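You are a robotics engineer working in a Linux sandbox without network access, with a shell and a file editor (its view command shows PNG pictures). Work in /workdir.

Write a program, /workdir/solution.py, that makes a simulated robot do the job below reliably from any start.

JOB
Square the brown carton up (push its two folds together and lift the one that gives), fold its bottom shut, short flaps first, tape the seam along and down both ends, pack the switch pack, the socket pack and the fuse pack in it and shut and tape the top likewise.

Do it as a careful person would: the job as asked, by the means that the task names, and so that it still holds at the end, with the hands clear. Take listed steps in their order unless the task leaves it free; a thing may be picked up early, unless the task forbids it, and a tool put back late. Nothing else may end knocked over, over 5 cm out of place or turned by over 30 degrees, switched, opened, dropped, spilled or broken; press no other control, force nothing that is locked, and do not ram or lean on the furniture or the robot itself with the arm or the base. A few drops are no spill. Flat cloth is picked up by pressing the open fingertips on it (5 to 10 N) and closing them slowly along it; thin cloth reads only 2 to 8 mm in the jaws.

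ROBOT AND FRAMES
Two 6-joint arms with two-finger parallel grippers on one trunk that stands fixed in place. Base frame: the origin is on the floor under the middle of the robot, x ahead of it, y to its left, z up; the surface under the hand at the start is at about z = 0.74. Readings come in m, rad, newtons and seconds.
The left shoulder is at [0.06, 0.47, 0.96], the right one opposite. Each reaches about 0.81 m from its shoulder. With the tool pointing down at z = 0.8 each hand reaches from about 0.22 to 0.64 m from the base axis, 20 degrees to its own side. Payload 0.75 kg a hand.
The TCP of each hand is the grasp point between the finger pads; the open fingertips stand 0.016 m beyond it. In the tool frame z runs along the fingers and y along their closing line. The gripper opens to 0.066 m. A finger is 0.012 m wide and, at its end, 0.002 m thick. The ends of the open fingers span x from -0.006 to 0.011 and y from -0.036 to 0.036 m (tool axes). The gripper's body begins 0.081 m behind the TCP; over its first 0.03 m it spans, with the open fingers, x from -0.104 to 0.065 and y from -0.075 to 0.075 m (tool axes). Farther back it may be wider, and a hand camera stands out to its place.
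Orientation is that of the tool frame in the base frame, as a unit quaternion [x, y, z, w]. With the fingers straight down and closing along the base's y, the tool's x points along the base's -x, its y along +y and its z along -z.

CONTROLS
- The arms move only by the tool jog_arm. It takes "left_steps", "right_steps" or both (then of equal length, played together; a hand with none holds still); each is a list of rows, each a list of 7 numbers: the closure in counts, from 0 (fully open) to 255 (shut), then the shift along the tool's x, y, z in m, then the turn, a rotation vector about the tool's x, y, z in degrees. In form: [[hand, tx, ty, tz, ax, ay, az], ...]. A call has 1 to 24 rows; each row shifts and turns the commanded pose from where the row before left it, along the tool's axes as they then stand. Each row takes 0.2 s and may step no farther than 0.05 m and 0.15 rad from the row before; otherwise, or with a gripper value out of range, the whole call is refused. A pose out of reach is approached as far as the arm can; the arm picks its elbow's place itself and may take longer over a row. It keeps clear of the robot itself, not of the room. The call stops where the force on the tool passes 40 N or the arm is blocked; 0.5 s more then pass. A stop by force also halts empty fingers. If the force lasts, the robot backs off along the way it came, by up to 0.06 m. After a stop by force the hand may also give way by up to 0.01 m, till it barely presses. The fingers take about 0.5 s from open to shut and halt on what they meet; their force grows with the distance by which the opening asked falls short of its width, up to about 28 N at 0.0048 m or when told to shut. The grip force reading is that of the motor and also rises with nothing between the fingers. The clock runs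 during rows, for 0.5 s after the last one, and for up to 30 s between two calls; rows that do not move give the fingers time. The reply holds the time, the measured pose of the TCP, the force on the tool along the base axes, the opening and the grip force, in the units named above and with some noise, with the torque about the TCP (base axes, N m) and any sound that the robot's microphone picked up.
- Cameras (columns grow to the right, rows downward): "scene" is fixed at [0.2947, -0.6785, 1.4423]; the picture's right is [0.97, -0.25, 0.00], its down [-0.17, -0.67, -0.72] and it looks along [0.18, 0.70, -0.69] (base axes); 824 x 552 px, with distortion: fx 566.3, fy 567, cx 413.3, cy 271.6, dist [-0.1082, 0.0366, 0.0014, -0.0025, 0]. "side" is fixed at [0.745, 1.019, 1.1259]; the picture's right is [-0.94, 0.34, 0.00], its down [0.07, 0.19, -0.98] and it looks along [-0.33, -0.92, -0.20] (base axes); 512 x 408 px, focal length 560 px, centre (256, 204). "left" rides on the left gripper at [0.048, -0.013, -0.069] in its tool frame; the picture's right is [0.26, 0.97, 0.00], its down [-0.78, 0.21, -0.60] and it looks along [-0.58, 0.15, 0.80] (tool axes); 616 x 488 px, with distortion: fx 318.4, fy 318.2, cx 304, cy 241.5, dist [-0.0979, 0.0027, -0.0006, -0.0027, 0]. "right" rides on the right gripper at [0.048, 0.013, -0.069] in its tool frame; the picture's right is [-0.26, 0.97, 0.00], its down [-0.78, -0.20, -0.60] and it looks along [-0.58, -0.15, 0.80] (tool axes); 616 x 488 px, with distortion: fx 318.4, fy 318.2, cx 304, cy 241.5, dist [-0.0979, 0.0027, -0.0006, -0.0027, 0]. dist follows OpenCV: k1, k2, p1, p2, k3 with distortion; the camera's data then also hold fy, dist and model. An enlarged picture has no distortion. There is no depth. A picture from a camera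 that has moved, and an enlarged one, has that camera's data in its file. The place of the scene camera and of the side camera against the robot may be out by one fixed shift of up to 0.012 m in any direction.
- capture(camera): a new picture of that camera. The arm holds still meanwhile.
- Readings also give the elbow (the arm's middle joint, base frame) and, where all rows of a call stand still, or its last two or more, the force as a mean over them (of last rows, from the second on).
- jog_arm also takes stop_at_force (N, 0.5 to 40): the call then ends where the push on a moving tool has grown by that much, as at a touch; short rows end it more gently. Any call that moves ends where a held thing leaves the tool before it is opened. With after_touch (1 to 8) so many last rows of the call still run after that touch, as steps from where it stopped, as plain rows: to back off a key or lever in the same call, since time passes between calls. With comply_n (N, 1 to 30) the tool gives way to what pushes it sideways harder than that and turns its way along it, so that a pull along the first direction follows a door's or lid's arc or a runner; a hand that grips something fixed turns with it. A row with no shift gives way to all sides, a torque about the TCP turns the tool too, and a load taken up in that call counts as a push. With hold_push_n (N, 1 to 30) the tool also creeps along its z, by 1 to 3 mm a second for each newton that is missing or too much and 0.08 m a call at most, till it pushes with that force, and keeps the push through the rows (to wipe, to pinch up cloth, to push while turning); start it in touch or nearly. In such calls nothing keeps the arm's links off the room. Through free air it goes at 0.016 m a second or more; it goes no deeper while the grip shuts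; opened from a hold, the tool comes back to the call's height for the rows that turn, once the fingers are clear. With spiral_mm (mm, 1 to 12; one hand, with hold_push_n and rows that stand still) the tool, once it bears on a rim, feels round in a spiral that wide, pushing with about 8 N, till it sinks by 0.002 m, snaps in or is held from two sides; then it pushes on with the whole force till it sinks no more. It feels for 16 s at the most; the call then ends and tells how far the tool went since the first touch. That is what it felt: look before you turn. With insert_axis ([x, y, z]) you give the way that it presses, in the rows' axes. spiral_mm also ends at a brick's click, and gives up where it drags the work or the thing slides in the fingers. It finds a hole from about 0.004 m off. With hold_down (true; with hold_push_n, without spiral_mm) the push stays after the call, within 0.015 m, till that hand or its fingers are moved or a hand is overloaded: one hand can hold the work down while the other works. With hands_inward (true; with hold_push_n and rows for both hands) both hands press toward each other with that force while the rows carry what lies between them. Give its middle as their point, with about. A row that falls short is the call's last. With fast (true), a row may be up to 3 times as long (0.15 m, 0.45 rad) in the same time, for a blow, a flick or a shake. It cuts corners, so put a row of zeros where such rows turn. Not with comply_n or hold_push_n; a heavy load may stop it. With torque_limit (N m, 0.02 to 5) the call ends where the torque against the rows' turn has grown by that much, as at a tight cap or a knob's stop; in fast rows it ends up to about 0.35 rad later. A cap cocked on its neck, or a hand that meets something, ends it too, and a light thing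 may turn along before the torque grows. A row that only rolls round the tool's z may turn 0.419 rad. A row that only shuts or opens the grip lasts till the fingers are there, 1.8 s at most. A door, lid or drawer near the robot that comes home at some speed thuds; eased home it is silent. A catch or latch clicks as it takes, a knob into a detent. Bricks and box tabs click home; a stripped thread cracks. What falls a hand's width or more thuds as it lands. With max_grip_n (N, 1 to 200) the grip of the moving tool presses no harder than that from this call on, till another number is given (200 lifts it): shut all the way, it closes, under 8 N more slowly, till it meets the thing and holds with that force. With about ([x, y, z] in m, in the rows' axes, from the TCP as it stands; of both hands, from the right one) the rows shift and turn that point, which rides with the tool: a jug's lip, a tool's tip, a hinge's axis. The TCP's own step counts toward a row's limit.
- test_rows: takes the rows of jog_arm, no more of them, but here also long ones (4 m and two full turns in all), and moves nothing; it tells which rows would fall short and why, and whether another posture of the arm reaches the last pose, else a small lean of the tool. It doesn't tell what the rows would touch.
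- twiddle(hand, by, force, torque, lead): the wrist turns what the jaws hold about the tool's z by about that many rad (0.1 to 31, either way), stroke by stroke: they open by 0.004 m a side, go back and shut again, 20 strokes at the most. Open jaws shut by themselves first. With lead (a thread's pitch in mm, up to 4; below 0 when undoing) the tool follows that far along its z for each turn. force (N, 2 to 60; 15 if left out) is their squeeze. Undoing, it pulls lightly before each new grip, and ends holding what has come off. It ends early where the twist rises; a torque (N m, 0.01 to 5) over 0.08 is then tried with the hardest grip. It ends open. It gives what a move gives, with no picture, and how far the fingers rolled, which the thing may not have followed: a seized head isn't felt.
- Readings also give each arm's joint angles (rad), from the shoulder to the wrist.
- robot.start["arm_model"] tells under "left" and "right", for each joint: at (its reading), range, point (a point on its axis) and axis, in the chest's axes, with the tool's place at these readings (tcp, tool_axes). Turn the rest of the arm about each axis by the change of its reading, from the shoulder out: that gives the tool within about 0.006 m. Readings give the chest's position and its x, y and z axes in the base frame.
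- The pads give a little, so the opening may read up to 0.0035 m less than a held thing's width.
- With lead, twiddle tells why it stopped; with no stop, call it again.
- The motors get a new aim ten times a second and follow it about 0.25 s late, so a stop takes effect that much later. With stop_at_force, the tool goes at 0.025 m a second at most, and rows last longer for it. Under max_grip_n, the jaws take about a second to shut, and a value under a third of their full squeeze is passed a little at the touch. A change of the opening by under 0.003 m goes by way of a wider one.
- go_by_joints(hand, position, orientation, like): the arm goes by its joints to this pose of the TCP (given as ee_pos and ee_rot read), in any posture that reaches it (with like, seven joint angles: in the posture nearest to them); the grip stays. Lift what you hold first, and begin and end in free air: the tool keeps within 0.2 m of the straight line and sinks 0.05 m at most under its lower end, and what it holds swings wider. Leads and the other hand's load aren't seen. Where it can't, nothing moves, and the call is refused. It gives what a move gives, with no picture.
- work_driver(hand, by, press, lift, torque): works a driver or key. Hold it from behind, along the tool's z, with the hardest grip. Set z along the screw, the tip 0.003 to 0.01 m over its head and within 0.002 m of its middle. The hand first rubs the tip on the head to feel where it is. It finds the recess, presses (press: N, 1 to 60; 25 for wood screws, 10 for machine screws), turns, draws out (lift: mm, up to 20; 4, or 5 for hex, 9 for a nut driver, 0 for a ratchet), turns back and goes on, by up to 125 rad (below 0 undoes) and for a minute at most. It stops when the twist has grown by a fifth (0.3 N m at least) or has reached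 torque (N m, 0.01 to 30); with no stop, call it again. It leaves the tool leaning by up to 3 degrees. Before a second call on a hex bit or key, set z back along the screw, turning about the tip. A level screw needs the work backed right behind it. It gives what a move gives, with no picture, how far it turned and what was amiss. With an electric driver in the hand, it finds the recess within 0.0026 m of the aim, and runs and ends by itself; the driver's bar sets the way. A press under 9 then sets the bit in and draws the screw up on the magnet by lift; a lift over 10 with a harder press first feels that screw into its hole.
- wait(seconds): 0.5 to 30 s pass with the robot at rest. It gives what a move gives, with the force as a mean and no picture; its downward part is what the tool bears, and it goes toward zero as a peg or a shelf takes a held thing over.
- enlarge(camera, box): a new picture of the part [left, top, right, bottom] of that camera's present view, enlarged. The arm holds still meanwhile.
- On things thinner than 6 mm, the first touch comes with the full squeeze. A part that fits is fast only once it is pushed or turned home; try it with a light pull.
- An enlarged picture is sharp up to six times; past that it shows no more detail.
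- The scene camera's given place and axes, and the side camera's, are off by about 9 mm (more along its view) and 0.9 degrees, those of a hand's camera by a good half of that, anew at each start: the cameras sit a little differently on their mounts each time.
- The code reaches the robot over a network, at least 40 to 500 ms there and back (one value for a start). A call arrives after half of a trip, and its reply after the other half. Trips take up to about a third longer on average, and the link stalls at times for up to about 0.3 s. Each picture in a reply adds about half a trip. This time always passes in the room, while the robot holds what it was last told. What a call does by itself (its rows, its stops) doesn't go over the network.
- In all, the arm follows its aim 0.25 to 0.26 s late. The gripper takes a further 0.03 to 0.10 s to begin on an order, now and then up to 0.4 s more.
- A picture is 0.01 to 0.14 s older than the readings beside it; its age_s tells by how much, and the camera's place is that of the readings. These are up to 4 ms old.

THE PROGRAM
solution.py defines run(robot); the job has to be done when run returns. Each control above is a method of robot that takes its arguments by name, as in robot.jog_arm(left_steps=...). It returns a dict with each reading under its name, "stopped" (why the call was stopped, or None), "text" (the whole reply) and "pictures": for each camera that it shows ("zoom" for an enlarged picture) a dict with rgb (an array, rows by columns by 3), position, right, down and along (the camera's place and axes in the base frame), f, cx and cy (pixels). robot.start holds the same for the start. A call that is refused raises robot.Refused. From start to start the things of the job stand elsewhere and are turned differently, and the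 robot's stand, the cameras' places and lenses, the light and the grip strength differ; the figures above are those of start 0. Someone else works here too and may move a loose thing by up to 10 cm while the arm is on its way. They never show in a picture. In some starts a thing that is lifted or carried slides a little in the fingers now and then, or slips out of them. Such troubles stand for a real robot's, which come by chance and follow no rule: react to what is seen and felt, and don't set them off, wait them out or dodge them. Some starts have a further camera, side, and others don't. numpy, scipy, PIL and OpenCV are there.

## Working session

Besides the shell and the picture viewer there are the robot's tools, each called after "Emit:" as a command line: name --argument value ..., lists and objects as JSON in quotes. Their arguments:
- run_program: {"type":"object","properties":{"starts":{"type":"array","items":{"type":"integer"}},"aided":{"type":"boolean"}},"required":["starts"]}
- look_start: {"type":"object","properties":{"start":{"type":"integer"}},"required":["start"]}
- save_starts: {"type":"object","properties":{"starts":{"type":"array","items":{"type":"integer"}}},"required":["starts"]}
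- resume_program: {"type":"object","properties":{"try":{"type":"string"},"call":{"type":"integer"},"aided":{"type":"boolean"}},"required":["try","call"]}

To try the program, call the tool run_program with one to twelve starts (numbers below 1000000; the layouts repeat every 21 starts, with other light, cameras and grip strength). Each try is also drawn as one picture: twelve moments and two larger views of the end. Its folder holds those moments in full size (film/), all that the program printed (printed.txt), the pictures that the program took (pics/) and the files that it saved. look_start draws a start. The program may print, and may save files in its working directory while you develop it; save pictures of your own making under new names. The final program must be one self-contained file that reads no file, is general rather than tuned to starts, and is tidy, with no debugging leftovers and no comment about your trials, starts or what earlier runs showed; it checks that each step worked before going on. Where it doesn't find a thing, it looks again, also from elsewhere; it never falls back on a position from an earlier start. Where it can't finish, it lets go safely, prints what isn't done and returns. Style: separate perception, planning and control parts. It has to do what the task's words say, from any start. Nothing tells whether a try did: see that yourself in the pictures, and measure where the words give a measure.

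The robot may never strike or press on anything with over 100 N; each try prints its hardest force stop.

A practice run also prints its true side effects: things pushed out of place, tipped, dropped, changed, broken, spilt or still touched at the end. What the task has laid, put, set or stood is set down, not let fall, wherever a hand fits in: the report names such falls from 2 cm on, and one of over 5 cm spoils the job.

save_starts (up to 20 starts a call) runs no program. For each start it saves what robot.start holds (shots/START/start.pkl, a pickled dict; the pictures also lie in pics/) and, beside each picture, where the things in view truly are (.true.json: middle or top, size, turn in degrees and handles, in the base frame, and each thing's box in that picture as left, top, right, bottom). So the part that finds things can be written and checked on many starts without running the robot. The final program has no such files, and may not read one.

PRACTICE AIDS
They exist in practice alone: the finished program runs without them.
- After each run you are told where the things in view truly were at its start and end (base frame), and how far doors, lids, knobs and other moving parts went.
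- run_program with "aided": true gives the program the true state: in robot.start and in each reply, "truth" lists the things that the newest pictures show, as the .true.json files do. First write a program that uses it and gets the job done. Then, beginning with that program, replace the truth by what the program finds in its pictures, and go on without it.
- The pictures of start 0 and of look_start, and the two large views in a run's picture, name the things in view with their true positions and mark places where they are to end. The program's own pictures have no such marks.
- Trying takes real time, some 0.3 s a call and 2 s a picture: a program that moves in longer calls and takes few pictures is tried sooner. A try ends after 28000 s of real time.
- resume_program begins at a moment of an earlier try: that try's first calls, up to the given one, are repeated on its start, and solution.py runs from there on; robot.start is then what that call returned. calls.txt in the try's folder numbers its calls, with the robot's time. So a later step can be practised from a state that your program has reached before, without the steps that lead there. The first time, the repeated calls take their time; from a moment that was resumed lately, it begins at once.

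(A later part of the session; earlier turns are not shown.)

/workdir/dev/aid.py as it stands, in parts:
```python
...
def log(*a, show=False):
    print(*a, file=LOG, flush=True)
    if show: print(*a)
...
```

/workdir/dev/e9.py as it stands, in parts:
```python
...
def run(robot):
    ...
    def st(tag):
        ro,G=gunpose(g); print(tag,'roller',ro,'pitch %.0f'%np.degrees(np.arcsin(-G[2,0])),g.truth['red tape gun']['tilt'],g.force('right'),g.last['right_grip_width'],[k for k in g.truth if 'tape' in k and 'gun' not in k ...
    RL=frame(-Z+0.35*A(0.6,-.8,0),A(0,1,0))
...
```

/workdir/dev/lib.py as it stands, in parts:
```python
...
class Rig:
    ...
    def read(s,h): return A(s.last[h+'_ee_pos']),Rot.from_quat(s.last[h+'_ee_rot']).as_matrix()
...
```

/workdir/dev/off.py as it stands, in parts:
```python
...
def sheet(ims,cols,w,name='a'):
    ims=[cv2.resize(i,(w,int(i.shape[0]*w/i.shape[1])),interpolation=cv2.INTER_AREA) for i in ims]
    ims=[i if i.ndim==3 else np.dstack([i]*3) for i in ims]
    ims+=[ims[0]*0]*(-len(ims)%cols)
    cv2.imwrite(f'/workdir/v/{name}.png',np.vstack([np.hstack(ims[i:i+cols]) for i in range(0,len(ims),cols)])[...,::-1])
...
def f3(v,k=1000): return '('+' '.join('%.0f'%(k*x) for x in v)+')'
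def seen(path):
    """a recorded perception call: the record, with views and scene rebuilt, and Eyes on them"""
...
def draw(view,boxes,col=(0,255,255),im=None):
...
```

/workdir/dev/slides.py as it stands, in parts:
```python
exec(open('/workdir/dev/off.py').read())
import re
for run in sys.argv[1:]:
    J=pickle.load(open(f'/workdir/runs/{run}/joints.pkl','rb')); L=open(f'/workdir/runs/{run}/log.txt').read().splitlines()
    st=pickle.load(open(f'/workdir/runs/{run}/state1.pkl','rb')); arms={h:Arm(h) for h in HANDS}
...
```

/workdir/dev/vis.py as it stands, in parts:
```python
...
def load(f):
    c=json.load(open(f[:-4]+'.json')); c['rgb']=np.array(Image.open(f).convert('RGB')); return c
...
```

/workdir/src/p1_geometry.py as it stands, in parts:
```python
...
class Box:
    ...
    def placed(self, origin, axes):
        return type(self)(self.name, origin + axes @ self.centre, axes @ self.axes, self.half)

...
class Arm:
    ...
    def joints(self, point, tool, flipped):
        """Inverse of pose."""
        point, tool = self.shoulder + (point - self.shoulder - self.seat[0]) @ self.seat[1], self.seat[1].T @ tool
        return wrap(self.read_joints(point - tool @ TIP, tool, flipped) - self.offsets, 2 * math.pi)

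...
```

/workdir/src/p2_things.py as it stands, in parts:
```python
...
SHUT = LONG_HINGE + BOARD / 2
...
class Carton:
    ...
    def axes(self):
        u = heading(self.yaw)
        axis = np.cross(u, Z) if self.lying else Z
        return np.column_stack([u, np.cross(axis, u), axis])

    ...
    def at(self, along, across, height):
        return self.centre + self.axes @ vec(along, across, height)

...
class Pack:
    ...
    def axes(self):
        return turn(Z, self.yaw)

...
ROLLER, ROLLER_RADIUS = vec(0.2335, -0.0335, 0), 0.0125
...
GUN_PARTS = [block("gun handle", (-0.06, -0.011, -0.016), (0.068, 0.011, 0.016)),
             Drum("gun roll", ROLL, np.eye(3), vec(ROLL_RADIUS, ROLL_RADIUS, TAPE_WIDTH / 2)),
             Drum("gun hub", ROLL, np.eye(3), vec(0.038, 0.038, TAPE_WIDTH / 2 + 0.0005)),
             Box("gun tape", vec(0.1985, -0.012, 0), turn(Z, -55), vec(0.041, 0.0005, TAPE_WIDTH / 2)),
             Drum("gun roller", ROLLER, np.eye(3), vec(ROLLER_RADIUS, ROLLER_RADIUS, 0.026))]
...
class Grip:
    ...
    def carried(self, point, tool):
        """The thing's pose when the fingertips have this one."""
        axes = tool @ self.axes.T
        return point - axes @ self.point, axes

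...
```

Emit:
resume_program --try "063_start16" --call 161 --aided true

```text
start 16: the program ran to its end; ended at 676 s after 90 calls; force stops 2, the hardest at 40 N; side effects: pk switches is still touched; picture: runs/064_start16/film.png
truly, at the start (base frame, m): brown carton middle [0.307, -0.133, 0.742], turned -85.0 degrees; switch pack middle [0.241, 0.068, 0.757], turned 128.0 degrees; brown carton inside top [0.262, -0.137, 0.818], turned -85.0 degrees; socket pack middle [0.392, 0.076, 0.759], turned -18.0 degrees; fuse pack middle [0.602, -0.17, 0.757], turned 92.0 degrees; brown carton back top flap middle [0.408, -0.275, 0.751], turned to 0.0 degrees (shut 90.0, open 0.0); brown carton right top flap middle [0.408, -0.31, 0.744], turned to -0.0 degrees (shut 90.0, open 0.0); brown carton left top flap middle [0.388, -0.091, 0.748], turned to 0.0 degrees (shut 90.0, open 0.0); brown carton left wall middle [0.303, -0.098, 0.748], turned to 2.0 degrees (shut 90.0, open 0.0); brown carton back wall middle [0.32, -0.283, 0.751], turned to 178.0 degrees (shut 90.0, open 0.0); brown carton right wall middle [0.323, -0.318, 0.744], turned to 2.0 degrees (shut 90.0, open 0.0); red tape gun middle [0.443, -0.465, 0.769], turned 16.0 degrees; brown carton front top flap middle [0.395, -0.125, 0.742], turned to 0.0 degrees (shut 90.0, open 0.0); brown carton left bottom flap middle [0.219, -0.106, 0.748], turned to 0.0 degrees (shut 90.0, open 0.0); brown carton back bottom flap middle [0.231, -0.291, 0.751], turned to 0.0 degrees (shut 90.0, open 0.0); brown carton right bottom flap middle [0.238, -0.325, 0.744], turned to -0.0 degrees (shut 90.0, open 0.0)
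truly, at the end (base frame, m): brown carton middle [0.348, -0.02, 0.902], turned -10.0 degrees; switch pack middle [0.223, 0.132, 0.758], turned 65.0 degrees; brown carton inside top [0.363, 0.064, 0.925], turned -10.0 degrees; socket pack middle [0.454, 0.122, 0.759], turned -16.0 degrees; fuse pack middle [0.536, 0.02, 0.757], turned 137.0 degrees; brown carton back bottom flap middle [0.379, 0.115, 0.942], turned to 52.0 degrees (shut 90.0, open 0.0); brown carton front bottom flap middle [0.356, 0.027, 0.966], turned to 52.3 degrees (shut 90.0, open 0.0); brown carton right bottom flap middle [0.439, 0.052, 0.928], turned to 89.1 degrees (shut 90.0, open 0.0); brown carton left bottom flap middle [0.294, 0.076, 0.928], turned to 90.0 degrees (shut 90.0, open 0.0); brown carton back wall middle [0.381, 0.125, 0.863], turned to 92.6 degrees (shut 90.0, open 0.0); brown carton right wall middle [0.475, 0.032, 0.883], turned to 87.4 degrees (shut 90.0, open 0.0); brown carton left wall middle [0.255, 0.072, 0.882], turned to 87.4 degrees (shut 90.0, open 0.0)
truly, parts that move: brown carton back top flap turns from 90 (shut) to 0 (open) degrees: 0 at the start, -2.2 to 3 on the way, 1.3 at the end; brown carton right top flap turns from 90 (shut) to 0 (open) degrees: -0 at the start, -0 to 0.2 on the way, 0.2 at the end; brown carton left top flap turns from 90 (shut) to 0 (open) degrees: 0 at the start, 0 to 3.5 on the way, 1.4 at the end; brown carton left wall turns from 90 (shut) to 0 (open) degrees: 2 at the start, 2 to 135 on the way, 87.4 at the end; brown carton back wall turns from 90 (shut) to 0 (open) degrees: 178 at the start, 45 to 178 on the way, 92.6 at the end; brown carton right wall turns from 90 (shut) to 0 (open) degrees: 2 at the start, 2 to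 135 on the way, 87.4 at the end; brown carton front top flap turns from 90 (shut) to 0 (open) degrees: 0 at the start, -1.1 to 8.1 on the way, -0.5 at the end; brown carton left bottom flap turns from 90 (shut) to 0 (open) degrees: 0 at the start, 0 to 149.9 on the way, 90 at the end
== 3 fold the bottom shut @162 1s (383 -82 866) y-35 h-90 u0 c83 (-0 1 0 0)
== 4 tape the bottom @201 105s (388 -79 866) y-36 h-90 u0 c88 (90 90 52 52)
242 ['hold_carton:2218', 'lay_tape'] STOP stopped in row 8 (left hand): the force on the tool passed its limit at 40 N (the readings are from after the 
TROUBLE AttributeError("'NoneType' object has no attribute 'centre'") [('tape', 2173), ('take_gun', 2190), ('find_gun', 1783), ('find_lying', 2420), ('record', 2382), ('<lambda>', 2420), ('find_lying', 1765)]
end @249 (296 31 897) y-14 h-69 u21 c88 (90 89 52 53)
```

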